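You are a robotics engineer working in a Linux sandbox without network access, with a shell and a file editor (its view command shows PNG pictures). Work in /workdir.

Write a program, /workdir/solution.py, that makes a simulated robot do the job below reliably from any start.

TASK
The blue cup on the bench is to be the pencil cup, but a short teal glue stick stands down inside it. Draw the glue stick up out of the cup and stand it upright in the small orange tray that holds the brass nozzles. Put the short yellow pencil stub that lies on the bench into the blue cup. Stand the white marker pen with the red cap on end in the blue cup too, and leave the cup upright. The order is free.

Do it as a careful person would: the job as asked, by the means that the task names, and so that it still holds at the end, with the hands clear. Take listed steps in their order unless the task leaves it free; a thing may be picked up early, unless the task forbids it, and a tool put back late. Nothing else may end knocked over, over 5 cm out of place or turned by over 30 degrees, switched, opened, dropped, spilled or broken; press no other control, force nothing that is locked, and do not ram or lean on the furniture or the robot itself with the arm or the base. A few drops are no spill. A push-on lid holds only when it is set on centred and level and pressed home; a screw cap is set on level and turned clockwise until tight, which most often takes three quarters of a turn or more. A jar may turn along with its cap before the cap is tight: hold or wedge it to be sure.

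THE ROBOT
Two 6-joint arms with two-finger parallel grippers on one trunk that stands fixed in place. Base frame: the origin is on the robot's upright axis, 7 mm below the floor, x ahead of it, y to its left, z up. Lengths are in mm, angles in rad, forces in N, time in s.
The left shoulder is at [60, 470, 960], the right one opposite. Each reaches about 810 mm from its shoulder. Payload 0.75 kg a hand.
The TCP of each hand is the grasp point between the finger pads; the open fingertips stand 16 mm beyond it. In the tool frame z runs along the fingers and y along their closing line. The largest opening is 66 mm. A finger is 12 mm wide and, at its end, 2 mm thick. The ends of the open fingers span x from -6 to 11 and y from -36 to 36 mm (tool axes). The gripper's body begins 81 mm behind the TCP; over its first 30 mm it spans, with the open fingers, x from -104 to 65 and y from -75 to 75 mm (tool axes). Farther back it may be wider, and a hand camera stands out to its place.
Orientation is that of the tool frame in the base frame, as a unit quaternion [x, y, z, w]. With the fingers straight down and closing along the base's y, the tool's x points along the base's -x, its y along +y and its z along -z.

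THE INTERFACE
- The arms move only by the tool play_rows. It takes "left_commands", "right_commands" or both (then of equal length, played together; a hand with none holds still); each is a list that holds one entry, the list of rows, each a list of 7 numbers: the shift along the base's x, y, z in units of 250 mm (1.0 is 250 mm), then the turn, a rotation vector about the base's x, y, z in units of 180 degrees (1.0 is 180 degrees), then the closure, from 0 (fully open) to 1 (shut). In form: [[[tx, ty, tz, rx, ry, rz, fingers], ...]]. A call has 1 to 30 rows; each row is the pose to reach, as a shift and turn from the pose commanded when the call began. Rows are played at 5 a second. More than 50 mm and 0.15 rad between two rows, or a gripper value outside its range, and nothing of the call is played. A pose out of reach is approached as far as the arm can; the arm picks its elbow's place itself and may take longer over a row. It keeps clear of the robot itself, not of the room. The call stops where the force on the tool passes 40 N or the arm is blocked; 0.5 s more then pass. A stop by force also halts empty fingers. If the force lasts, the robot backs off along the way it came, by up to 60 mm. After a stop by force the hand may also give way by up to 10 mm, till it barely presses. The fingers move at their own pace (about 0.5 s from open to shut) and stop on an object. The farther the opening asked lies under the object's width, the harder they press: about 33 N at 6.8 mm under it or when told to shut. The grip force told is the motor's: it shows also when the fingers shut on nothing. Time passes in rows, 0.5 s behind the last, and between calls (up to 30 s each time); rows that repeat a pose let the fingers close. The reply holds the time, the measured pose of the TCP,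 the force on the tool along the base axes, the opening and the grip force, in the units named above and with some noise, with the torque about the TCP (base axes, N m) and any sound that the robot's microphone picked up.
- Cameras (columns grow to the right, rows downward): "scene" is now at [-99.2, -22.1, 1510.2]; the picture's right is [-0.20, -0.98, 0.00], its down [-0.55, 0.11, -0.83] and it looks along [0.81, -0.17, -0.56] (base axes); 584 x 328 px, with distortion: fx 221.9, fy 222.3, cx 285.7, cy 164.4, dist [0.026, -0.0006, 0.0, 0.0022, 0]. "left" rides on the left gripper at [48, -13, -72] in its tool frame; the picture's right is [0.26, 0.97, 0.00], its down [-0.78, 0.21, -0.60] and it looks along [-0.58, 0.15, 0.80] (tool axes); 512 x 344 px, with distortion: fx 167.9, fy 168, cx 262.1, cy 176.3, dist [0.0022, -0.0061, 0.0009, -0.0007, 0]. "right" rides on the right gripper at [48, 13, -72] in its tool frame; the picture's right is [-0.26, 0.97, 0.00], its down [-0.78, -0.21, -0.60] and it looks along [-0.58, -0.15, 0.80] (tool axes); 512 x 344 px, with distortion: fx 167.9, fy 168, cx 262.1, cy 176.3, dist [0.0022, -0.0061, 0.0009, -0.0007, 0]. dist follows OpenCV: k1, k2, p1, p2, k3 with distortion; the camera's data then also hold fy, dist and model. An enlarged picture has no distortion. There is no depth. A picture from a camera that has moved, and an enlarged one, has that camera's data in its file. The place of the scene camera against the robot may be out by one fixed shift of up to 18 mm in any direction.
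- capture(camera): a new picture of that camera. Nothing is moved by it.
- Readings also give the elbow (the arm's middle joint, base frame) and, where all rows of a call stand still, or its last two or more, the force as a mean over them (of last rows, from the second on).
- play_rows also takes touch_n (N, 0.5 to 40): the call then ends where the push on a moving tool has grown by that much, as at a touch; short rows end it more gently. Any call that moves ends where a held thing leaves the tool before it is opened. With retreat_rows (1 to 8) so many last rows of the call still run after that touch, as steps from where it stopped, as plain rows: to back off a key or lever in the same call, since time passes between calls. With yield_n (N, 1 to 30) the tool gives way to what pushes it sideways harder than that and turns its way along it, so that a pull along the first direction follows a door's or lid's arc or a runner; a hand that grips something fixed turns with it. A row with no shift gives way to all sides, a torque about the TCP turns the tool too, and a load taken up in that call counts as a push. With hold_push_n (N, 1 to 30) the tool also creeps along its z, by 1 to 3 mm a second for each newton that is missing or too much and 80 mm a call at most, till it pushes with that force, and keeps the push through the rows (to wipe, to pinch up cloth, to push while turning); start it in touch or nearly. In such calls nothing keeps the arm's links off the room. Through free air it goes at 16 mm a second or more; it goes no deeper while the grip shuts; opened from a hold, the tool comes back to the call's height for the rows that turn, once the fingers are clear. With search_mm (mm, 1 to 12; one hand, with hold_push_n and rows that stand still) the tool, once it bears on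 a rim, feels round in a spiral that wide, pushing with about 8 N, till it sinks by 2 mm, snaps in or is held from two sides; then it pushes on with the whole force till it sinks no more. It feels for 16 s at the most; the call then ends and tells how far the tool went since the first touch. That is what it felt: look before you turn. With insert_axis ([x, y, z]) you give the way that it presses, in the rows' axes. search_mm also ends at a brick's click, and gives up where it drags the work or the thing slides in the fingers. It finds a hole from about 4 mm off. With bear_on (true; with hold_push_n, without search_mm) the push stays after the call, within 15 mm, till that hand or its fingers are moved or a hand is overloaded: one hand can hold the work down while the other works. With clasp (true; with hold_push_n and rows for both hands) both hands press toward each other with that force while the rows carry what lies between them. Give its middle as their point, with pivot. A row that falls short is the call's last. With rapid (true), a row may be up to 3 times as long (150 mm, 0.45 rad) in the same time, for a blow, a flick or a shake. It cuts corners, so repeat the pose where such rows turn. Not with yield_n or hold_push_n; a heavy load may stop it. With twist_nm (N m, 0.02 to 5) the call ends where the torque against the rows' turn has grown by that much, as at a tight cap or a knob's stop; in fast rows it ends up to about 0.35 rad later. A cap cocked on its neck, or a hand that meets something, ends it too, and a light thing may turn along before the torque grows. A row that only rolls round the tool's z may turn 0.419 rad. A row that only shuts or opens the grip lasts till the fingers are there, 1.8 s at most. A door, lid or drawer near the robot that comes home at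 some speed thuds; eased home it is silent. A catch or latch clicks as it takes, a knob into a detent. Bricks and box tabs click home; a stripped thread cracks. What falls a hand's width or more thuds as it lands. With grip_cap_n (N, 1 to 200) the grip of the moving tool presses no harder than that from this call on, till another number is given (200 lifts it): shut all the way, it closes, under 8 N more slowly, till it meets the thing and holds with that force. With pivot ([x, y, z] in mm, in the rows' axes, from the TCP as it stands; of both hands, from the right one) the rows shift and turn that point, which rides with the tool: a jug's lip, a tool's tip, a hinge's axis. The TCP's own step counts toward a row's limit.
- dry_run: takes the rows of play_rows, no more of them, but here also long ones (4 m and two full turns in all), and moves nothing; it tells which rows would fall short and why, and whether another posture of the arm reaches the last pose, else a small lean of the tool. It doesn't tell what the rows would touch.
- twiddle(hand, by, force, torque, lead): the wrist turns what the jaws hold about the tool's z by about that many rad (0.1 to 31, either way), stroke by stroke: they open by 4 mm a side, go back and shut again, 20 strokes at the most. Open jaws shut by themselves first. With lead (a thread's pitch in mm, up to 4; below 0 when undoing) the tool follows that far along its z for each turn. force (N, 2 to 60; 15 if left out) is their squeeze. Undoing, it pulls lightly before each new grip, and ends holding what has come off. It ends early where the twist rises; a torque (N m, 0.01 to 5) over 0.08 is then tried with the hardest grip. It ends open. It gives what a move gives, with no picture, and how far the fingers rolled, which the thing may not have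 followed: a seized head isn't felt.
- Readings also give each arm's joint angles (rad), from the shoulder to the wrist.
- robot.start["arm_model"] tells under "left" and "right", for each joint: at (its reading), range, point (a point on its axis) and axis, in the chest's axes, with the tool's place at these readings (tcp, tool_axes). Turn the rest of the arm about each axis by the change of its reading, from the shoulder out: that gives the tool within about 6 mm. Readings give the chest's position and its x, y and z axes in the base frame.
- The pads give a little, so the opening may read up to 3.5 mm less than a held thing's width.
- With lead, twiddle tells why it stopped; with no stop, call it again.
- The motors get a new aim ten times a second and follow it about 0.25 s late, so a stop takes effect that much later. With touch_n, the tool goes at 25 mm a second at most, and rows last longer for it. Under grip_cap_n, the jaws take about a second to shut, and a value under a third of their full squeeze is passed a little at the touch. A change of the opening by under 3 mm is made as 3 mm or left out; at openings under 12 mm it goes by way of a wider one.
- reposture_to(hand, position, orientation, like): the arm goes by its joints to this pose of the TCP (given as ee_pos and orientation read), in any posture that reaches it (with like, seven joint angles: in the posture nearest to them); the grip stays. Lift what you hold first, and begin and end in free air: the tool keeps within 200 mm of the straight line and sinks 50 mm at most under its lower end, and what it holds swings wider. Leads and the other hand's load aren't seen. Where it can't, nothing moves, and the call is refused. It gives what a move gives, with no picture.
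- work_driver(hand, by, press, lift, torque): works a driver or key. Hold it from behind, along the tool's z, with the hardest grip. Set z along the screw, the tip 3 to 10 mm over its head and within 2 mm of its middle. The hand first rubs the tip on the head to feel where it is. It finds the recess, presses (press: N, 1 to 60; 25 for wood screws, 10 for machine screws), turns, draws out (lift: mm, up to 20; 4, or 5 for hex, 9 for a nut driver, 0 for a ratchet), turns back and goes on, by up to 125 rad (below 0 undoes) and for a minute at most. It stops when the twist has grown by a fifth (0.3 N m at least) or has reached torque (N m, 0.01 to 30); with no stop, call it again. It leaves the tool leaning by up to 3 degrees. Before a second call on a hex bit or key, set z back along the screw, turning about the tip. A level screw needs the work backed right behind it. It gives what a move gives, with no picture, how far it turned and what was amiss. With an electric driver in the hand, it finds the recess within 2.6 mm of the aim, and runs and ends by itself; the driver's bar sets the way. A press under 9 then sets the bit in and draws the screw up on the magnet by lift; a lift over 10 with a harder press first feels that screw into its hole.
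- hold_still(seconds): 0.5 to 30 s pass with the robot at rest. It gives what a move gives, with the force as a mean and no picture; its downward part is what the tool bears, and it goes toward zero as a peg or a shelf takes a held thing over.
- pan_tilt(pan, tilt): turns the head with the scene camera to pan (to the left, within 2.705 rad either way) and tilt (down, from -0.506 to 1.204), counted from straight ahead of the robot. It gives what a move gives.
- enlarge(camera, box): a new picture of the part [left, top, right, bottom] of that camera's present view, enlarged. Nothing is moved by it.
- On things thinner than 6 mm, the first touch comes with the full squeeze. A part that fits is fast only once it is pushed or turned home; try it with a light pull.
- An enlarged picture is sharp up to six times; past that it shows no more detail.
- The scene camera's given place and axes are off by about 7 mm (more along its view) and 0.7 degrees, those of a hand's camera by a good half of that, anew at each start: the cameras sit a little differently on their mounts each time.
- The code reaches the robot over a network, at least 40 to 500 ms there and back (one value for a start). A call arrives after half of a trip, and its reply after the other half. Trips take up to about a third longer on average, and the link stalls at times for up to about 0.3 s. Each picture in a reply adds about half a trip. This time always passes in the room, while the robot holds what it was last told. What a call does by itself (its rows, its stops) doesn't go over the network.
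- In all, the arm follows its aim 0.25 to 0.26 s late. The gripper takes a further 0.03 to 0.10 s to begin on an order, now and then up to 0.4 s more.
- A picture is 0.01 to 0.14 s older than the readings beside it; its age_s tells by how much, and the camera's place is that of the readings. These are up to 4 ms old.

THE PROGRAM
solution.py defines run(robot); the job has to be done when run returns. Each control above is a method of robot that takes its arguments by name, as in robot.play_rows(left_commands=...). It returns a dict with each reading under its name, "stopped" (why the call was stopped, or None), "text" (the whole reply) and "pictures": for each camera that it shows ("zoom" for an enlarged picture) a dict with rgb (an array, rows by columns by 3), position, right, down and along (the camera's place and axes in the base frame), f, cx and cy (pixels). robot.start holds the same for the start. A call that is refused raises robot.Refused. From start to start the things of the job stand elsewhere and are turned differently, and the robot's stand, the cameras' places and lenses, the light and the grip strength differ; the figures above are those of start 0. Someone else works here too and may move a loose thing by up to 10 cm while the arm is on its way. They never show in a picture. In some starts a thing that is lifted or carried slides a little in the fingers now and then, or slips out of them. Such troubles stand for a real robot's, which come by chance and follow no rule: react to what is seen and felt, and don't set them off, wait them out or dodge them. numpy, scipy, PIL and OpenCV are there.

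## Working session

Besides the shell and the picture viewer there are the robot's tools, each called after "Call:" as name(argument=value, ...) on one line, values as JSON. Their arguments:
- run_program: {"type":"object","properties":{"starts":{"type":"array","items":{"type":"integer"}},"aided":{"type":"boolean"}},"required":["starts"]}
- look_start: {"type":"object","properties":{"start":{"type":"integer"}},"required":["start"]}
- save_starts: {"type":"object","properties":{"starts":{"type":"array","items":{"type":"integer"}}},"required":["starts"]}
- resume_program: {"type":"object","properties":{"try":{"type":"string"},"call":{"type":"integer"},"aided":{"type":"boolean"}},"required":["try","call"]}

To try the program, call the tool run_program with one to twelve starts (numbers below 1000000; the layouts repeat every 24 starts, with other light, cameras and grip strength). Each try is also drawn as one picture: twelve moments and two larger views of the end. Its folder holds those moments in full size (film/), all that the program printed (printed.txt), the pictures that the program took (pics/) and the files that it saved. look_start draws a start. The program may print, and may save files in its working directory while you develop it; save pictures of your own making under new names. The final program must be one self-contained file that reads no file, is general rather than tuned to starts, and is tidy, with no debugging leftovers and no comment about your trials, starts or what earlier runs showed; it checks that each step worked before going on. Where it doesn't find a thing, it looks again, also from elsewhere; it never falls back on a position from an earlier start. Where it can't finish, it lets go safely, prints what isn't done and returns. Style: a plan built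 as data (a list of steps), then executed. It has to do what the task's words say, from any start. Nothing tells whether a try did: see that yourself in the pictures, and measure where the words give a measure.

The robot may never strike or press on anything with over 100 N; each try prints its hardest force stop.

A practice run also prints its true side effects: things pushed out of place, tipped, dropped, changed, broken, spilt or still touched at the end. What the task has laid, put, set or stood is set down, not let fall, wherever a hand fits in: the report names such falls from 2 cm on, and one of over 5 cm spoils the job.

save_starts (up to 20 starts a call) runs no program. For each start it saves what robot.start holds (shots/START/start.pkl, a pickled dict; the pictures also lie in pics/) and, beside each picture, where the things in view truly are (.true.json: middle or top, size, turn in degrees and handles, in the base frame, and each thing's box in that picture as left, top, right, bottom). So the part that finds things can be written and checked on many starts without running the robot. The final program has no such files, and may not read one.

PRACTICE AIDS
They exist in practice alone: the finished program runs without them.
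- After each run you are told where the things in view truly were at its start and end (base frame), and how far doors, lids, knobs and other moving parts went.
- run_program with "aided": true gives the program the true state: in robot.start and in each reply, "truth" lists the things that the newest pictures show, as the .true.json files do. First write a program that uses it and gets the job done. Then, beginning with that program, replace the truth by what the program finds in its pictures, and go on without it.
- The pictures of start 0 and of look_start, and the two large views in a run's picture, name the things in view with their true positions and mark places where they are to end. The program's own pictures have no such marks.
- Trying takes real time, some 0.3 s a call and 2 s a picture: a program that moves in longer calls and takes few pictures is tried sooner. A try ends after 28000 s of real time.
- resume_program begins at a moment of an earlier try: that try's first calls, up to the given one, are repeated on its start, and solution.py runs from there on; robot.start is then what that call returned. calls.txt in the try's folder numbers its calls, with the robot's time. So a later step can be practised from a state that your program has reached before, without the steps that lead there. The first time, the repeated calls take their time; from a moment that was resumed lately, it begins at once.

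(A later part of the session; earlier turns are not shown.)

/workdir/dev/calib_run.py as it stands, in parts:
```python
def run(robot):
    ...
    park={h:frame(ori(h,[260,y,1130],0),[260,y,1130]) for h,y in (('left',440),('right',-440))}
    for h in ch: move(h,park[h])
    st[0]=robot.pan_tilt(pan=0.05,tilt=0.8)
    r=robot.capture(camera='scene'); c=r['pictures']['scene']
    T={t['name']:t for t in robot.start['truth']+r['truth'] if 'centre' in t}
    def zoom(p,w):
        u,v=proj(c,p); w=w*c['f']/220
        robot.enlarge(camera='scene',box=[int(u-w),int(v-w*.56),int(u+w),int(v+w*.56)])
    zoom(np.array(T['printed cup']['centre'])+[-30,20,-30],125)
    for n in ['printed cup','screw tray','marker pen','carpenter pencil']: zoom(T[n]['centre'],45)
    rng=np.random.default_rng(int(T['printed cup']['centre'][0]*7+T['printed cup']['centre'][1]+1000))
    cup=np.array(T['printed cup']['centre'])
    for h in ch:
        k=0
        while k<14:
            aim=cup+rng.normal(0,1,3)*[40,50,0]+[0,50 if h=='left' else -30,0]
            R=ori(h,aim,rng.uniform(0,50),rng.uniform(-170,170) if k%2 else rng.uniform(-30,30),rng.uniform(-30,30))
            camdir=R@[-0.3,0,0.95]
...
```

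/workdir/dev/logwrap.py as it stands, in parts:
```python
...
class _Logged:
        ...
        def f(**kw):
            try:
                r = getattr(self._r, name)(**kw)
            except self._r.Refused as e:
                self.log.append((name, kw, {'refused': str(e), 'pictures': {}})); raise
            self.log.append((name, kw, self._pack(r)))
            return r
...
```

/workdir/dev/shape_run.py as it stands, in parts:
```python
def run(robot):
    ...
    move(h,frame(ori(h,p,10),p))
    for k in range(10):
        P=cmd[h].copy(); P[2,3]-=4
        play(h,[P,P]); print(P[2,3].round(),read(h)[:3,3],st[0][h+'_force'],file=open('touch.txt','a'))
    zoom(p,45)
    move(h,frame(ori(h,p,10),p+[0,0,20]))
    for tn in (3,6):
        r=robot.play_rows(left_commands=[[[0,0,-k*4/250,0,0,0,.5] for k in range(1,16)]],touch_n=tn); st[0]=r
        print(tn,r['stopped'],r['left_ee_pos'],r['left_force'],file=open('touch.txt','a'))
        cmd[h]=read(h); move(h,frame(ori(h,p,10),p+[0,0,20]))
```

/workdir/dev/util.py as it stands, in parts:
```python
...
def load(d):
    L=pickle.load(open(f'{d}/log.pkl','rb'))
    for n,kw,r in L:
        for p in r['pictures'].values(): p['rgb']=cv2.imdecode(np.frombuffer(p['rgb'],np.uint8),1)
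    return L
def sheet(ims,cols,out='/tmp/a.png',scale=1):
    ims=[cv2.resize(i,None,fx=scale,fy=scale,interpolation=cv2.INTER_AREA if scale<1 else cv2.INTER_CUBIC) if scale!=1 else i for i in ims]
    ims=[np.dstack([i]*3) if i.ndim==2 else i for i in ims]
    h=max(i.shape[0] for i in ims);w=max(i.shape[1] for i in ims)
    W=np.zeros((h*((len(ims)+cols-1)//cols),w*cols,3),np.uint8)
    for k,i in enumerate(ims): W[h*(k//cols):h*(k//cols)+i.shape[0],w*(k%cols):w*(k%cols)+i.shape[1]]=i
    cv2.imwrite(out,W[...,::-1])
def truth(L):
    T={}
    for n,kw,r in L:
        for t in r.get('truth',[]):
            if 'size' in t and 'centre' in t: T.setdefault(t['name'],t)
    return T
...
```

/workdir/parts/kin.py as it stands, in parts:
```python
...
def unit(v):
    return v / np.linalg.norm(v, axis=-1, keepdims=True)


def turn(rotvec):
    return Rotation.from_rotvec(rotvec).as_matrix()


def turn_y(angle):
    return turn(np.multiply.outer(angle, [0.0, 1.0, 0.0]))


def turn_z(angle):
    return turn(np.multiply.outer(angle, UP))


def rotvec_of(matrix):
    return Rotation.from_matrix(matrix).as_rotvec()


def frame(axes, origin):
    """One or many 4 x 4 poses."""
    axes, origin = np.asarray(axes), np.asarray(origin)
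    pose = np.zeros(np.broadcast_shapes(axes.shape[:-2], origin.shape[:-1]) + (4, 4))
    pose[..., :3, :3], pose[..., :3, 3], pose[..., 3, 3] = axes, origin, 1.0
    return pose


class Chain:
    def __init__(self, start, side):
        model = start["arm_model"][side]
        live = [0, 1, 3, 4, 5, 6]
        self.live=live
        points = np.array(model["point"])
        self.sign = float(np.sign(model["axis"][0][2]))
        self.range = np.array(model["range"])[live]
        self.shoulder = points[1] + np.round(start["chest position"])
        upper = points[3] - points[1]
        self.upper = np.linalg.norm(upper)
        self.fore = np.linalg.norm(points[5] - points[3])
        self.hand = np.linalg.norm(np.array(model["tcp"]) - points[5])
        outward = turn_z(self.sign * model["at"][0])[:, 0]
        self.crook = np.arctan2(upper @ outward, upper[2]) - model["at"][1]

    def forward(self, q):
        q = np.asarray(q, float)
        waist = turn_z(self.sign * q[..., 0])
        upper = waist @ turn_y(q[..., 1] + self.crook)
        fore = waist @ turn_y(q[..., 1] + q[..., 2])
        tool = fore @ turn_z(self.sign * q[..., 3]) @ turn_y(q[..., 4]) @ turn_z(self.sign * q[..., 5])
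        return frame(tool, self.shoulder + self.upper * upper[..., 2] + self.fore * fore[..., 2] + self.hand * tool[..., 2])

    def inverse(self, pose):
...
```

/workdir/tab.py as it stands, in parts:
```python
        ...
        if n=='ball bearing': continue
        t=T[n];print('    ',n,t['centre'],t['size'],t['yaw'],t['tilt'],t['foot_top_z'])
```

View /tmp/a.png

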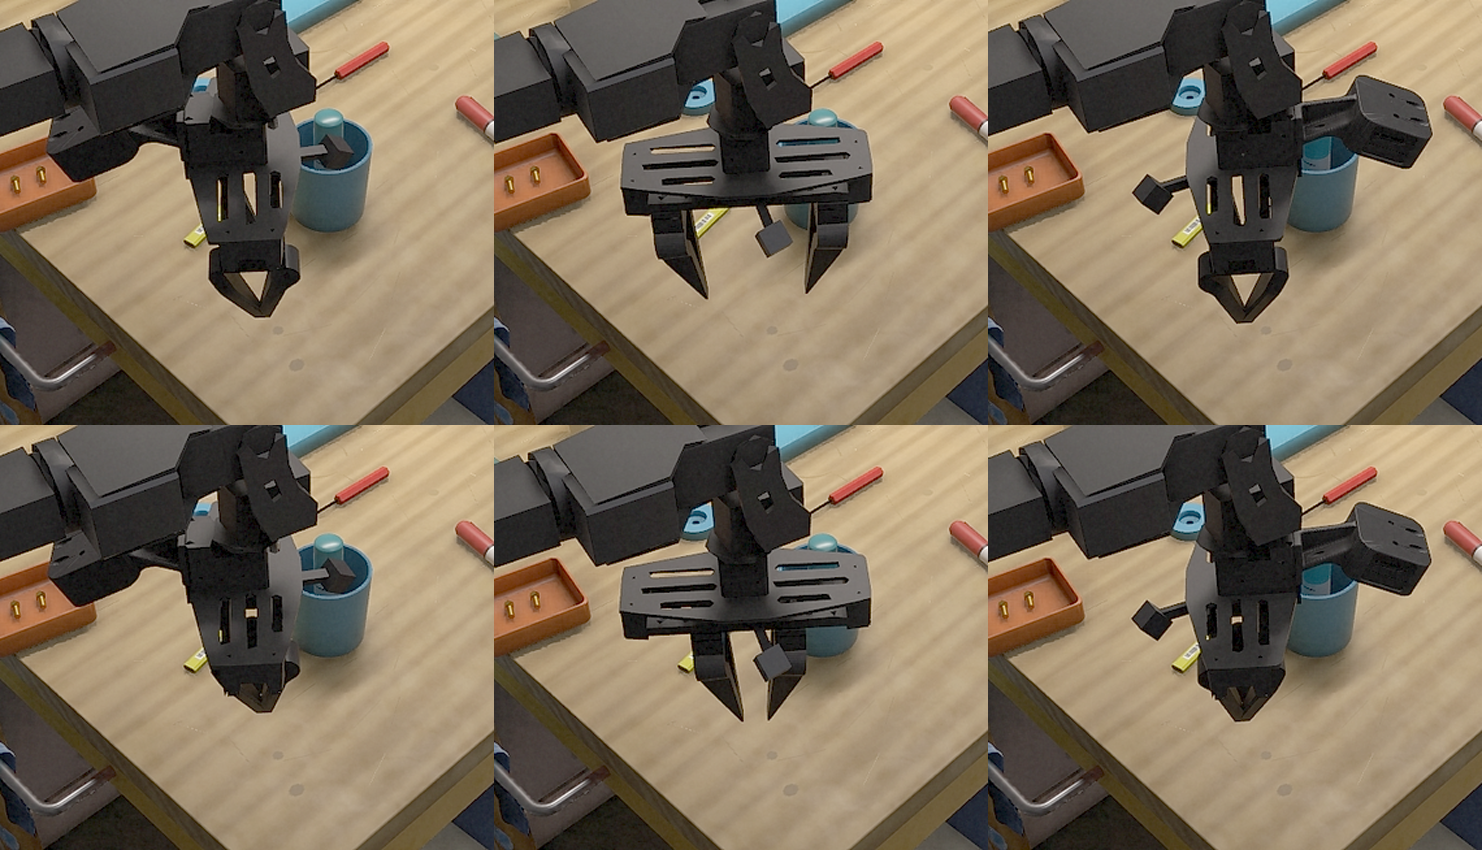

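```bash
cd /workdir
cat > dev/vis0.py <<'E'
from util import *
from kin import *
def lathe(prof,n=48):
    a=np.arange(n)*2*np.pi/n
    return np.array([[r*np.cos(t),r*np.sin(t),z] for r,z in prof for t in a])
def slab(hx,hy,r,zs,n=5):
    a=np.linspace(0,np.pi/2,n)
    return np.array([[sx*(hx-r+(r-i)*np.cos(t)),sy*(hy-r+(r-i)*np.sin(t)),z] for i,z in zs for sx in(-1,1) for sy in(-1,1) for t in a])
class View:
    def __init__(s,p):
        s.f=np.array([p['f'],p.get('fy',p['f'])]); s.c=np.array([p['cx'],p['cy']])
        rgb=p['rgb']
        if 'dist' in p:
            rgb=cv2.undistort(rgb,np.array([[s.f[0],0,s.c[0]],[0,s.f[1],s.c[1]],[0,0,1]]),np.array(p['dist'],float))
        s.rgb=rgb; s.pose=frame(Rotation.from_matrix(np.array([p['right'],p['down'],p['along']]).T).as_matrix(),p['position'])
        im=cv2.GaussianBlur(rgb.astype(np.float32),(0,0),0.8)
        hsv=cv2.cvtColor(im,cv2.COLOR_RGB2HSV)
        m=(hsv[...,0]>20)&(hsv[...,0]<60)&(hsv[...,1]>.25)&(hsv[...,1]<.7)&(hsv[...,2]>80)
        s.wood=np.median(im[m],axis=0)
        l=np.log((im+6)/(s.wood+6))
        s.u=l[...,0]-l[...,1]; s.v=l[...,2]-l[...,1]; s.l=l[...,1]
        w=unit(s.wood); s.feat=im-0.75*(im@w)[...,None]*w
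        u,v,l=s.u,s.v,s.l
        s.mask=dict(cup=(u<-.42)&(v>.15),tray=(u>.3)&(v<.3),pencil=(v<-.22)&(u<.05),marker=((u>.4)&(v>-.1))|((v>.2)&(l>-.2)&(u>-.4)))
        s.mask['glue']=s.mask['cup']
    def px(s,pc): return pc[...,:2]/pc[...,2:]*s.f+s.c
def apply(T,p): return p@T[:3,:3].T+T[:3,3]
def outline(view,T,pts,n=60):
    pc=apply(T,pts)
    if pc[:,2].min()<15: return None
    uv=view.px(pc); idx=cv2.convexHull(uv.astype(np.float32),returnPoints=False)[:,0]
    a,b=idx,np.roll(idx,-1); seg=uv[b]-uv[a]; ln=np.linalg.norm(seg,axis=1); cum=np.r_[0,np.cumsum(ln)]
    n=int(min(n,cum[-1]/2.5))+1
    at=(np.arange(n)+.5)*cum[-1]/n; k=np.searchsorted(cum,at)-1; t=((at-cum[k])/ln[k])[:,None]
    P=pts[a[k]]*(1-t)+pts[b[k]]*t
    nrm=np.c_[seg[k,1],-seg[k,0]]/ln[k,None]
    return P,nrm
def sample(img,uv): return cv2.remap(img,uv[...,0].astype(np.float32),uv[...,1].astype(np.float32),cv2.INTER_LINEAR,borderMode=cv2.BORDER_REPLICATE)
def edges(view,name,uv,nrm,r,block=None):
    t=np.arange(-r-3,r+3.01,.5); g=uv[:,None]+t[None,:,None]*nrm[:,None]
    F=sample(view.feat,g); M=sample(view.mask[name].astype(np.float32),g)
    G=np.linalg.norm(F[:,8:-4]-F[:,4:-8],axis=2)
    gate=np.clip(np.maximum(M[:,:-12],M[:,3:-9])-M[:,12:],0,1)
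    sc=G*gate*np.exp(-.5*(t[6:-6]/r)**2)
    peak=np.zeros_like(sc,bool); peak[:,1:-1]=(G[:,1:-1]>=G[:,:-2])&(G[:,1:-1]>G[:,2:])
    sc=sc*peak; k=np.clip(sc.argmax(1),1,sc.shape[1]-2); i=np.arange(len(k))
    a,b,c=G[i,k-1],G[i,k],G[i,k+1]
    d=t[6:-6][k]+.25*(a-c)/np.minimum(a-2*b+c,-1e-6)
    hit=uv+d[:,None]*nrm
    ok=(sc[i,k]>3)&(hit>4).all(1)&(hit<np.array(view.rgb.shape[1::-1])-5).all(1)
    if block is not None: ok&=sample(block,hit[:,None])[:,0]==0
    return hit,ok
SH=dict(cup=lathe([(32,0),(34,2),(37.5,74),(37,75)]),tray=slab(50,40,6,[(1,0),(0,1),(0,24.5),(.5,25)]),
  marker=lathe([(7.5,-67.5),(8.5,-66.5),(9,20),(9,63),(6.5,67.5)],24),pencil=slab(3.3,6.5,1.5,[(0,-31.5),(0,31.5)],2))
NAMES=dict(cup='printed cup',tray='screw tray',marker='marker pen',pencil='carpenter pencil',glue='glue stick')
def true_poses(T):
    o={}
    for k,n in NAMES.items():
        t=T[n]; c=np.array(t['centre']); y=np.radians(t['yaw']); z=(T['printed cup']['foot_top_z'][0]+T['printed cup']['centre'][2]-37.6+T['screw tray']['centre'][2]-12.5)/3
        if k in('cup','tray'): o[k]=frame(turn_z(y),[c[0],c[1],z])
        elif k=='glue': o[k]=frame(np.eye(3),c)
        elif k=='marker': o[k]=frame(turn_z(y)@turn_y(np.pi/2),[c[0],c[1],z+9])
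        else: o[k]=frame(turn_z(y+np.pi/2)@turn_y(np.pi/2),[c[0],c[1],z+3.3])
    return o
def twist(x): return frame(turn(x[3:]),x[:3])
E
cat > dev/cal1.py <<'E'
from vis0 import *
from scipy.optimize import least_squares
np.set_printoptions(suppress=True,linewidth=200,precision=1)
OUT=[];ims=[]
for s in (0,3,12,23):
    L=load(f'runs/004_start{s}'); O=true_poses(truth(L)); last=L[0][2]
    hand={h:[r['pictures'][h]['rgb'] for n,kw,r in L if h in r['pictures']] for h in('left','right')}
    block={h:cv2.dilate((np.percentile(np.array(v).max(3),90,axis=0)<75).astype(np.uint8),np.ones((9,9))) for h,v in hand.items()}
    for n,kw,r in L:
        if 'left_ee_pos' in r: last=r
        for key,p in r['pictures'].items():
            cam=kw.get('camera',key)
            if (cam=='scene')!=(key=='zoom'): continue
            V=View(p); x=np.zeros(6); bl=block.get(cam)
            # coarse: rotation search by mask overlap
            best=(-1e9,None); ol=[]
            for k in SH:
                T=np.linalg.inv(V.pose)@O[k]; o=outline(V,T,SH[k],40)
                if o is not None: ol.append((k,apply(T,o[0]),o[1],cv2.GaussianBlur(V.mask[k].astype(np.float32),(0,0),1.5)))
            g=np.arange(-15,16)*(0.008 if cam!='scene' else 0.002)
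            W=np.array([[a,b,c] for a in g for b in g for c in ((-.06,-.03,0,.03,.06) if cam!='scene' else (0,))]); Rs=turn(W)
            sc=0
            for k,pc,nr,M in ol:
                uv=V.px(pc@Rs); sc=sc+(sample(M,uv-2*nr)-sample(M,uv+2*nr)).sum(1)
            x[3:]=W[np.argmax(sc)]
            for rad in (6,4,3,2):
                obs=[]
                for k in SH:
                    T=np.linalg.inv(V.pose@twist(x))@O[k]; o=outline(V,T,SH[k])
                    if o is None: continue
                    hit,ok=edges(V,k,V.px(apply(T,o[0])),o[1],rad,bl)
                    if ok.sum()>5: obs.append((k,o[0][ok],o[1][ok],hit[ok]))
                def res(x):
                    C=np.linalg.inv(V.pose@twist(x))
                    return np.concatenate([((V.px(apply(C@O[k],P))-h)*nr).sum(1) for k,P,nr,h in obs]+[x/[30,30,30,.2,.2,.2]])
                x=least_squares(res,x,loss='cauchy',f_scale=.7,x_scale=[1,1,1,.01,.01,.01]).x
            OUT.append(dict(s=s,cam=cam,pose=V.pose,f=V.f,c=V.c,x=x,obs=obs,O=O,r={k:v for k,v in last.items() if k!='pictures'},start={k:v for k,v in L[0][2].items() if k!='pictures'}))
            if cam!='scene' and s==3:
                print(s,cam,x[:3],np.degrees(x[3:]),[(o[0],len(o[1])) for o in obs],np.median(abs(res(x))).round(2))
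                im=V.rgb.copy();C=np.linalg.inv(V.pose@twist(x))
                for k,P,nr,h in obs:
                    for u in V.px(apply(C@O[k],P)): cv2.circle(im,tuple(np.round(u).astype(int)),0,(0,255,0))
                    for u in V.px(apply(np.linalg.inv(V.pose)@O[k],P)): cv2.circle(im,tuple(np.round(u).astype(int)),0,(255,0,255))
                ims.append(im[:250,50:470])
pickle.dump(OUT,open('dev/cal1.pkl','wb'))
sheet(ims[2::3][:9],3,scale=1.2)
E
cd /workdir; PYTHONPATH=dev:parts python3 dev/cal1.py
```

```text
Traceback (most recent call last):
  File "/workdir/dev/cal1.py", line 1, in <module>
    from vis0 import *
  File "/workdir/dev/vis0.py", line 1, in <module>
    from util import *
  File "/workdir/dev/util.py", line 1, in <module>
    import pickle, numpy as np, cv2
ModuleNotFoundError: No module named 'cv2'
```

View /tmp/a.png

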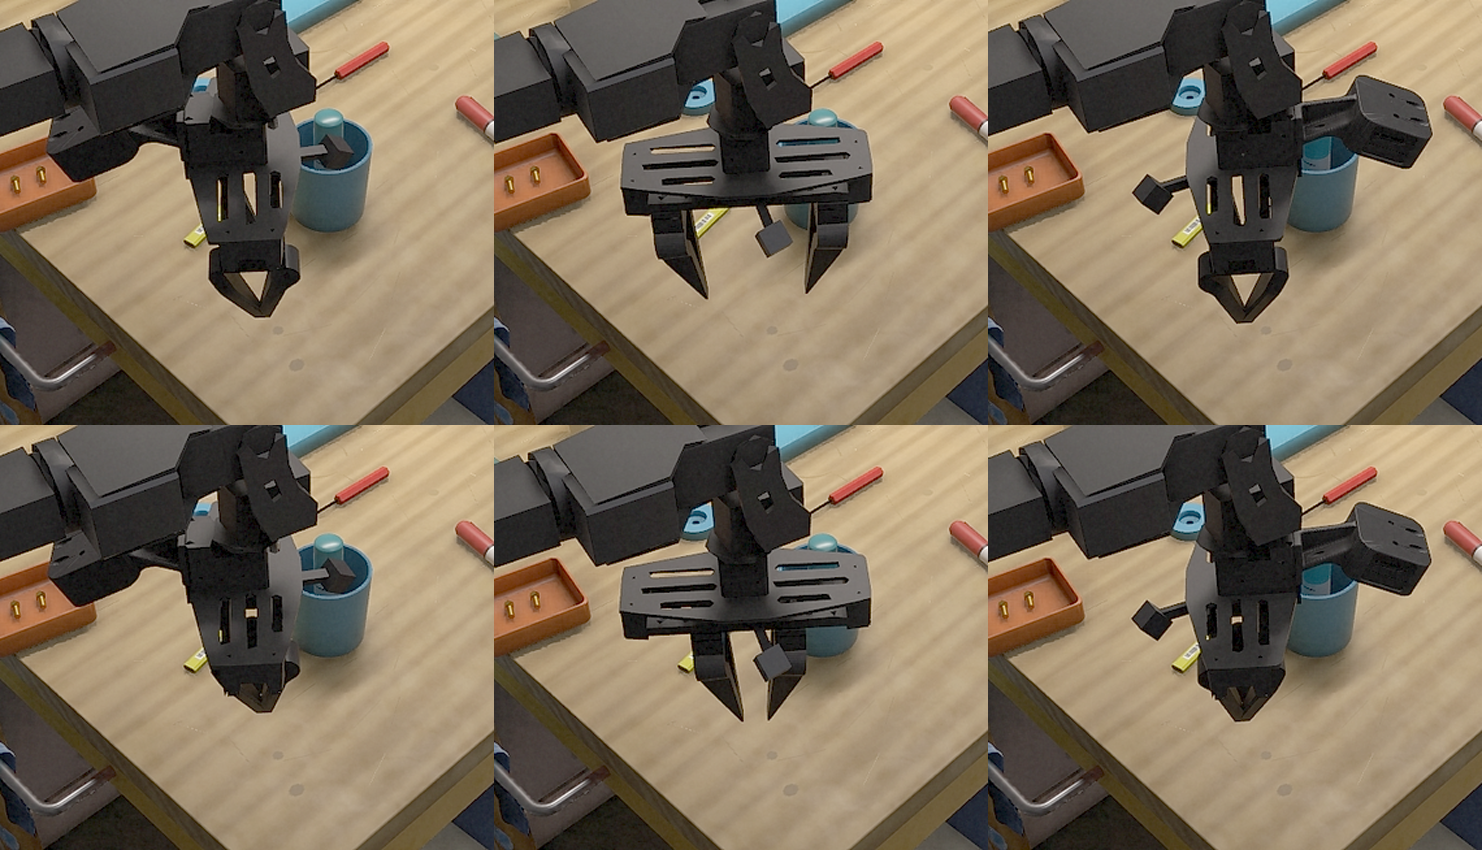

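```bash
cd /workdir; time python3 dev/cal1.py
```

```text
3 right [ 1.4  9.7 -4.4] [-3.6 -0.5 -3.6] [('cup', 15), ('tray', 15), ('marker', 32), ('pencil', 32)] 0.31
3 left [-15.2 -31.5  -0.7] [-3.5 -1.9  0.2] [('cup', 15), ('tray', 56), ('pencil', 19)] 0.4
3 left [-8.3  4.4 -1.7] [-2.5 -1.5  2.8] [('cup', 22), ('tray', 50), ('marker', 34), ('pencil', 34)] 0.44
3 left [-11.8  -4.2  -2.8] [-1.6 -2.   1.5] [('cup', 39), ('tray', 60), ('marker', 14), ('pencil', 44)] 0.44
3 left [-10.2   7.8  -4.7] [-2.8 -0.6  3.6] [('cup', 44), ('tray', 59), ('marker', 20), ('pencil', 27)] 0.3
3 left [-7.8  1.  -3.5] [-0.9 -3.   1.8] [('cup', 17), ('tray', 43), ('pencil', 32)] 0.31
3 left [-13.7   7.6   1.7] [-2.3  0.4  3.7] [('cup', 40), ('tray', 39), ('marker', 26), ('pencil', 33)] 0.34
3 left [ 7.9 13.8  1.1] [ 0.  -1.1  4.1] [('cup', 27), ('tray', 52), ('marker', 41), ('pencil', 19)] 0.35
3 left [-10.3   5.5  -6.6] [-2.4 -1.9  3.1] [('cup', 23), ('tray', 47), ('pencil', 6)] 0.18
3 left [ 3.4  0.4 -5.1] [ 1.3 -3.6  1.5] [('cup', 11), ('tray', 60), ('pencil', 35)] 0.31
3 left [-12.9  -7.7  -5. ] [-2.3 -1.7  1.7] [('cup', 36), ('tray', 61), ('marker', 8), ('pencil', 28)] 0.43
3 left [-2.6 -6.  -6.3] [ 0.6 -1.   2.3] [('cup', 39), ('tray', 52), ('pencil', 16)] 0.28
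3 left [-5.9  6.3  1.1] [-2.  -2.1  2. ] [('cup', 40), ('tray', 34), ('marker', 33), ('pencil', 34)] 0.3
3 left [ -1.3  -5.  -10.3] [-1.1 -3.2  1.4] [('cup', 20), ('tray', 50), ('marker', 45)] 0.33
3 left [-8.5  7.5 -1.8] [-2.  -1.7  3.8] [('cup', 32), ('tray', 58), ('marker', 34), ('pencil', 13)] 0.3
3 left [ 5.7 20.4 -6.7] [ 1.9 -0.4  4.3] [('cup', 41), ('tray', 59), ('marker', 27), ('pencil', 15)] 0.3
3 right [ -8.1 -16.5 -21.5] [-6.  -0.9 -3.4] [('cup', 16), ('tray', 11), ('marker', 58)] 0.3
3 right [-13.4 -10.6  -7.2] [-3.3  5.4 -4.4] [('cup', 29), ('tray', 31), ('marker', 33), ('pencil', 37)] 0.3
3 right [  2.4 -10.8  -2.8] [-3.7 -0.2 -5.5] [('cup', 25), ('tray', 21), ('marker', 22)] 0.31
3 right [-12.3  13.2  -6.1] [ 5.7  5.4 -3.6] [('cup', 41), ('tray', 45), ('marker', 29)] 0.4
3 right [-0.2 -8.3 -4.3] [-1.5 -2.2 -6. ] [('cup', 12), ('marker', 52), ('pencil', 47)] 0.24
3 right [ 5.4 -3.6 -6.2] [-1.3 -3.6 -6.3] [('cup', 28), ('tray', 40), ('marker', 52), ('pencil', 23)] 0.25
3 right [ -3.4 -11.4  -2.7] [-3.9 -0.8 -5.9] [('cup', 15), ('tray', 50), ('marker', 27)] 0.3
3 right [0.8 0.4 0.1] [-3.5 -0.4 -4.2] [('cup', 32), ('tray', 47), ('marker', 16), ('pencil', 36)] 0.44
3 right [-2.5 -3.  -3.4] [ 0.9 -0.6 -7. ] [('cup', 22), ('tray', 10), ('marker', 60), ('pencil', 38)] 0.37
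3 right [-11.8 -11.5  -0.8] [-4.2  4.3 -4.9] [('cup', 35), ('tray', 13), ('marker', 47), ('pencil', 9)] 0.39
3 right [21.4 27.   8.1] [ 7.8 -5.9 -4.8] [('cup', 30), ('marker', 57), ('pencil', 20)] 0.38
3 right [-0.3  3.5 -1. ] [ 5.9  0.7 -4.1] [('cup', 46), ('tray', 21), ('marker', 60)] 0.4
3 right [15.5 22.5  7.3] [ 6.7 -5.4 -4.5] [('cup', 15), ('tray', 18), ('marker', 50)] 0.51
3 right [-6.  12.5 -6. ] [ 2.9 -0.3 -7.8] [('cup', 31), ('tray', 38), ('marker', 19), ('pencil', 18)] 0.32
real	0m8.668s
user	0m9.039s
sys	0m0.333s
```

View /tmp/a.png

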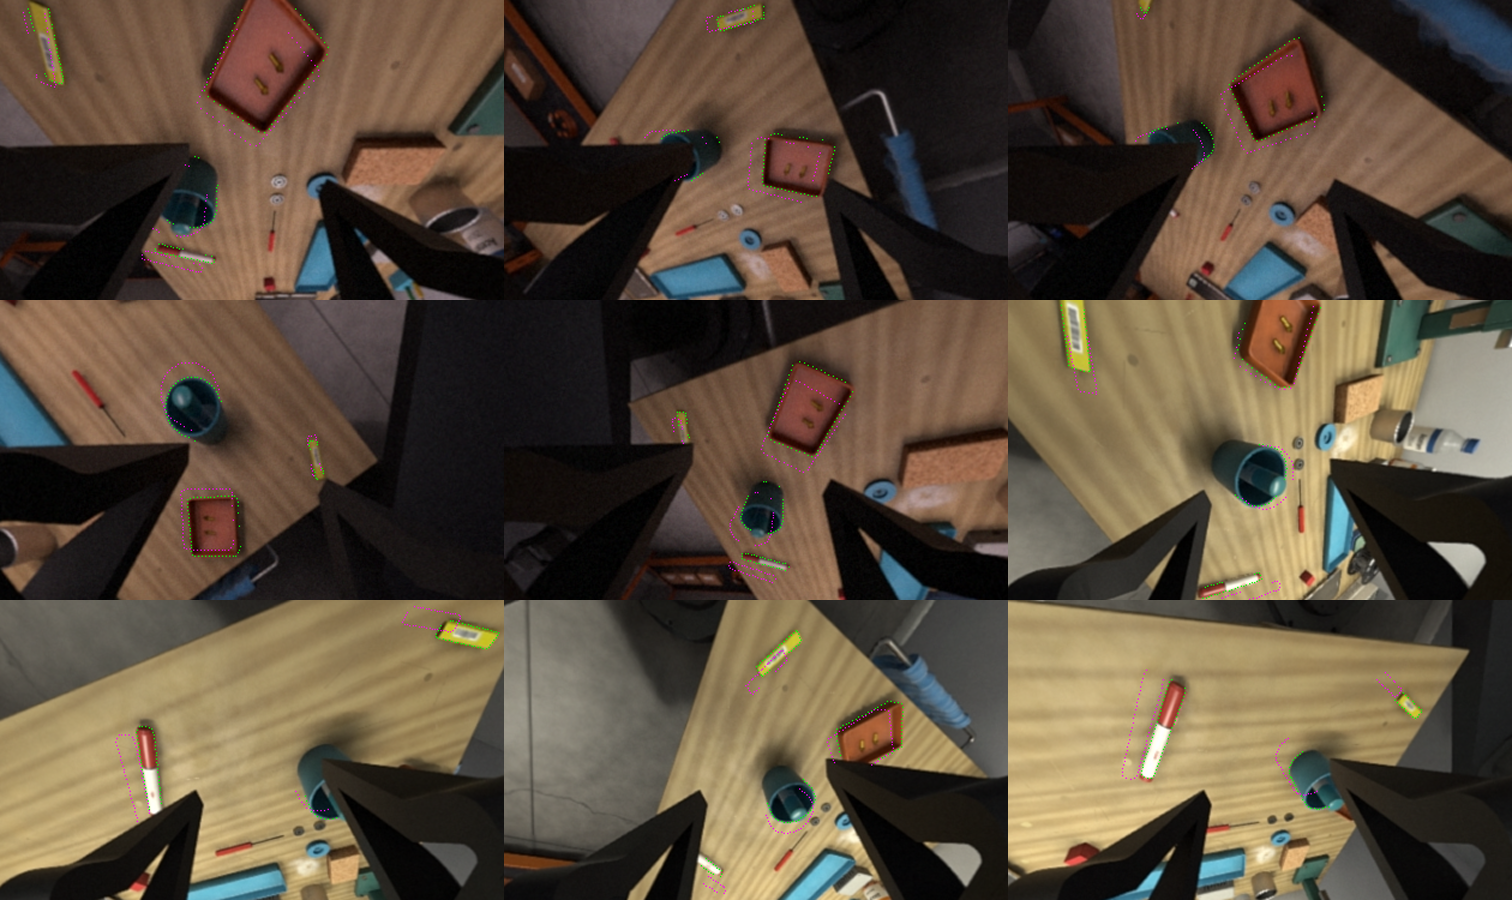

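```bash
cd /workdir; cat > dev/cal2.py <<'E'
from vis0 import *
from scipy.optimize import least_squares
np.set_printoptions(suppress=True,linewidth=200,precision=1)
D=pickle.load(open('dev/cal1.pkl','rb'))
SC=np.array([1,1,1,.01,.01,.01])
def info(d):
    def res(x):
        C=np.linalg.inv(d['pose']@twist(x))
        o=[]
        for k,P,nr,h in d['obs']:
            pc=apply(C@d['O'][k],P); o.append(((pc[:,:2]/pc[:,2:]*d['f']+d['c']-h)*nr).sum(1))
        return np.concatenate(o)
    r0=res(d['x']); J=np.array([(res(d['x']+e*SC*.01)-r0)/(.01*SC@e) for e in np.eye(6)]).T
    C=np.linalg.inv(J.T@J)*1.5**2+np.diag([.4]*3+[.001]*3)**2
    return np.linalg.cholesky(np.linalg.inv(C)).T
for s in (0,3,12,23):
  for h in ('left','right'):
    S=[d for d in D if d['s']==s and d['cam']==h and len(d['obs'])>=2 and d['f'][0]<200]
    ch=Chain(S[0]['start'],h)
    for d in S:
        d['W']=info(d); d['T']=frame(Rotation.from_quat(d['r'][h+'_orientation']).as_matrix(),d['r'][h+'_ee_pos'])
        d['q']=ch.inverse(d['T']); d['M']=np.linalg.inv(d['T'])@d['pose']; d['true']=d['pose']@twist(d['x'])
    if s==3 and h=='right':
        for d in S:
            Tt=d['true']@np.linalg.inv(d['M'])
            print(np.round(d['q'],2),'dp',Tt[:3,3]-d['T'][:3,3],'rot base',np.degrees(rotvec_of(Tt[:3,:3]@d['T'][:3,:3].T)),'tool',np.degrees(rotvec_of(d['T'][:3,:3].T@Tt[:3,:3])),'dq',np.degrees(ch.inverse(Tt)-d['q']))
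    def models(name,p,d):
        T=d['T']
        if name=='joint': return ch.forward(d['q']+p[:6]*.01)
        if name=='base': return frame(turn(p[3:6]*.01)@T[:3,:3],T[:3,3]+p[:3])
        if name=='tool': return T@twist(p[:6]*SC)
        if name=='joint+base':
            T=ch.forward(d['q']+p[:6]*.01); return frame(turn(p[9:12]*.01)@T[:3,:3],T[:3,3]+p[6:9])
        if name=='tool+base':
            T=T@twist(p[:6]*SC); return frame(turn(p[9:12]*.01)@T[:3,:3],T[:3,3]+p[6:9])
    for name in ('joint','base','tool','joint+base','tool+base'):
        def res(p,raw=False):
            o=[]
            for d in S:
                E=np.linalg.inv(d['true'])@models(name,p[6:],d)@d['M']@twist(p[:6]*SC)
                e=np.r_[E[:3,3],rotvec_of(E[:3,:3])]; o.append(e*[1,1,1,57,57,57] if raw else d['W']@e)
            return np.array(o) if raw else np.r_[np.concatenate(o),p[:6]/[2.5,2.5,2.5,.5,.5,.5],p[6:]/10]
        r=least_squares(res,np.zeros(18 if '+' in name else 12),loss='soft_l1')
        print(s,h,name,round(r.cost/len(S),1),np.median(abs(res(r.x,True)),0),r.x if name in('joint','joint+base') else '')
E
python3 dev/cal2.py
```

```text
0 left joint 6.2 [5.2 3.7 3.  0.8 0.5 0.6] [-1.6  0.3  0.4 -0.5  0.7  0.5 -0.1 -1.1  1.4  1.7 -2.7 -2. ]
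0 left base 8.3 [3.8 3.  1.2 0.8 0.6 0.4] 
0 left tool 23.6 [3.5 3.  2.  0.9 0.7 0.8] 
0 left joint+base 4.4 [3.2 4.7 2.8 0.9 0.4 0.3] [ 0.1 -0.1  3.4 -0.   0.3  0.2 -0.7 -0.7 -0.2  1.2 -2.4 -2.7 -9.4 -1.2 -3.5  0.1 -0.8  0.3]
0 left tool+base 7.5 [3.6 3.1 1.2 0.8 0.7 0.4] 
0 right joint 3.4 [4.2 2.7 0.9 0.5 0.6 0.2] [ 3.9  2.5  2.9 -0.3  0.  -0.   1.3 -0.2  1.  -2.1 -3.1  5.2]
0 right base 8.4 [3.3 2.9 1.  0.4 0.6 0.3] 
0 right tool 18.8 [4.2 7.9 3.1 1.7 0.9 0.5] 
0 right joint+base 2.1 [1.7 1.  0.6 0.2 0.2 0.1] [ 3.5  2.1  7.   0.2  0.  -0.   0.5  0.1  0.4 -1.8 -3.7  4.4 -9.2  0.5  0.6 -0.3 -0.9 -0.2]
0 right tool+base 7.0 [3.3 2.7 0.9 0.4 0.6 0.3] 
3 left joint 6.4 [7.6 3.7 1.4 0.6 1.2 0.8] [-2.   4.1 -4.  -0.8  0.4  0.3 -0.3  0.3  0.3  3.  -3.3 -6.4]
3 left base 14.3 [8.5 5.2 2.3 0.7 0.9 0.4] 
3 left tool 35.8 [ 5.  10.4  2.2  0.8  0.5  1. ] 
3 left joint+base 3.9 [5.  3.3 1.4 0.5 0.7 0.2] [ -0.8   3.2   1.9  -0.3   0.1   0.1  -2.1  -1.    0.5   4.6  -4.2  -5.8 -10.6  -4.1  -1.2   3.4  -1.5  -1.7]
3 left tool+base 11.8 [8.7 4.8 2.4 0.5 1.  0.4] 
[1.  0.2 1.1 0.  1.8 1. ] dp [ 9.5 -1.8 12.5] rot base [-3.4 -2.8  2.6] tool [ 3.4 -2.8 -2.6] dq [ 0.8  2.7 -6.2 -4.4  4.9 -3.2]
[ 0.8  0.6  0.7 -0.3  1.7  0.1] dp [-17.  -14.7  10.4] rot base [-0.9 -6.4  2.7] tool [ 4.2 -5.1 -2.2] dq [  2.4 -10.5  16.7  -5.2  -9.7   1.5]
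[ 0.9  0.2  1.4 -0.   0.8  1.7] dp [-9.9  4.8  0.9] rot base [-4.2 -5.6  3.3] tool [-0.8 -3.6 -6.8] dq [ 3.2 -0.6  1.1 -7.5 -0.5  0.7]
[ 0.8 -0.   1.7 -0.   1.   0.5] dp [-5.6  2.1 -2.1] rot base [-4.2 -4.9  1.6] tool [ 4.3 -2.7 -4.3] dq [ 3.8 -0.4  1.2 -8.  -0.6  3.4]
[ 0.9  0.2  1.4 -0.4  1.  -2.7] dp [-5.7  2.8  7. ] rot base [-3.3 -7.2  3.5] tool [-3.6  5.  -6.1] dq [ 2.9 -1.8  3.7 -8.6 -3.   1.5]
[ 0.5  0.5  1.   0.2  1.6 -0.1] dp [-5.2 -6.1 -1.6] rot base [-4.3 -4.3  2.6] tool [ 5.6 -0.1 -3.5] dq [ 2.  -2.7  4.2 -5.8 -2.6 -1.6]
[ 0.9  0.4  1.1 -0.2  1.6 -0.3] dp [-3.8 -3.7  3.7] rot base [-3.8 -5.8  2.5] tool [ 6.7  0.5 -2.9] dq [ 2.8 -2.5  4.5 -6.9 -2.7  0.4]
[0.6 0.3 1.1 0.1 1.4 0.4] dp [-6.  -3.9 -2.8] rot base [-4.7 -4.6  2.8] tool [ 5.  -2.7 -4.3] dq [ 2.6 -2.2  3.6 -6.3 -2.3 -0.9]
[0.8 0.3 0.9 0.2 1.6 1. ] dp [ 4.5 -2.3  2.8] rot base [-3.8 -3.1  2.4] tool [ 3.6 -2.7 -3.1] dq [ 1.3  1.9 -4.1 -4.5  3.4 -2. ]
[ 0.6  0.2  1.4  0.1  1.2 -0.5] dp [-1.3 -6.5 -1.9] rot base [-4.8 -3.8  3.6] tool [ 4.3  2.1 -5.2] dq [ 1.6 -1.   1.5 -5.5 -0.8 -1.9]
[0.7 0.2 1.5 0.2 1.  1.5] dp [-6.1  3.7 -2.6] rot base [-5.  -4.6  3.8] tool [ 0.5 -4.2 -6.5] dq [ 3.  -0.2  0.2 -6.6 -0.1 -0.4]
[ 0.3  0.6  0.7  0.5  1.8 -0.6] dp [ 3.9 16.7 11.4] rot base [-10.7  -0.4   1.6] tool [ 5.3  9.4 -0.4] dq [  5.3  13.2 -28.3  -8.4  17.4   6.5]
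[ 0.3  0.3  1.3  0.4  1.5 -1.4] dp [-1.1 -4.2 -3.9] rot base [-6.  -2.5  3.2] tool [ 0.3  6.2 -3.8] dq [ 2.1 -0.  -0.6 -6.4  0.6 -0.9]
[ 0.5  0.5  1.   0.4  1.6 -0.2] dp [10.4  9.9  6.5] rot base [-9.   2.8  2.4] tool [ 5.1  8.2 -0.4] dq [  2.9  15.1 -29.3  -5.6  20.1   6.1]
[ 1.   0.1  1.7 -0.7  0.9 -1.1] dp [-4.3  4.8 10.7] rot base [-3.6 -6.4  3.9] tool [ 4.   4.  -6.1] dq [ 2.6 -1.   2.  -8.4 -0.6  1.4]
3 right joint 5.9 [2.7 7.  1.  1.2 0.4 0.3] [ -0.4  -0.2  -4.1   0.5  -0.3  -0.2   3.6   0.3  -0.4 -10.1   0.2  -2.4]
3 right base 15.8 [2.6 5.1 2.9 0.7 0.7 0.8] 
3 right tool 54.6 [ 5.8 16.3  3.1  4.2  1.5  1.3] 
3 right joint+base 5.3 [2.9 4.7 1.1 1.  0.4 0.3] [-0.9  0.5 -6.9  0.3 -0.3 -0.2  2.9 -0.8 -0.1 -9.4  0.7 -1.9  0.3  4.4 -6.8 -0.9 -0.9  1.1]
3 right tool+base 14.2 [3.  4.9 2.5 0.9 0.7 0.8] 
12 left joint 5.3 [2.8 3.2 3.7 0.5 0.5 0.2] [-0.2  7.   1.9  0.  -0.1 -0.1  2.9  0.7 -0.5 -7.9 -0.3  3.7]
12 left base 13.1 [3.7 1.9 3.6 0.4 0.9 0.7] 
12 left tool 36.9 [6.2 9.4 3.8 2.8 2.4 1.4] 
12 left joint+base 4.8 [2.1 2.5 3.2 0.3 0.4 0.3] [-0.4  6.9  2.2  0.1  0.   0.   2.3  1.7  0.3 -7.5 -0.7  3.7 -2.  -2.   8.5 -0.4 -0.8 -0.3]
12 left tool+base 10.7 [4.2 2.9 3.1 0.5 1.  0.7] 
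12 right joint 6.0 [3.3 4.3 1.9 0.9 0.5 0.1] [  0.1  -0.1 -11.3   0.4   1.2   0.5   0.2  -2.3   3.3   2.   -5.7   4.2]
12 right base 9.8 [1.5 1.9 0.8 0.5 0.5 0.3] 
12 right tool 38.3 [ 6.2 23.1  1.1  3.9  1.4  0.7] 
12 right joint+base 1.4 [2.1 1.4 0.9 0.2 0.3 0.2] [ 1.8 -0.3 -9.1  0.4  0.8  0.3  0.3 -0.6 -0.4  1.5 -4.8  3.9 -8.9 -7.9 -7.3  1.  -0.3 -0.5]
12 right tool+base 9.3 [1.8 1.7 1.  0.4 0.6 0.3] 
23 left joint 8.0 [5.3 8.9 2.7 1.6 1.  0.5] [-3.2  3.  -5.2  0.3 -0.2 -0.1  0.8  1.8 -1.3  0.4 -3.1 -0.4]
23 left base 15.9 [6.4 6.4 1.5 1.  0.8 0.5] 
23 left tool 34.4 [ 8.3 11.6  3.9  1.6  1.1  0.9] 
23 left joint+base 5.2 [5.1 7.3 2.9 1.  0.9 0.5] [ -1.9  -0.1   1.    0.3  -0.3  -0.2  -0.9   0.8  -1.5   0.9  -4.1  -1.4 -14.4  -3.8  -2.    1.4  -0.9  -0.4]
23 left tool+base 14.7 [6.4 6.7 1.8 1.1 0.8 0.5] 
23 right joint 4.7 [4.  4.8 1.3 1.  0.9 0.4] [ 2.4 -0.3 -1.1  0.3 -0.7 -0.5  1.5  0.   0.6 -2.6 -2.7 -1.1]
23 right base 7.0 [4.3 2.  1.9 0.7 0.8 0.4] 
23 right tool 21.2 [10.  13.   3.9  2.   2.2  1.6] 
23 right joint+base 3.7 [2.1 2.  1.  0.2 0.4 0.4] [ 2.  -0.5  0.3  0.3 -0.7 -0.5  1.2 -0.8  0.3 -2.7 -2.9 -1.7 -5.5  0.9 -7.1 -0.7 -0.7 -0.6]
23 right tool+base 6.8 [4.6 2.1 1.9 0.6 0.9 0.4] 
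```

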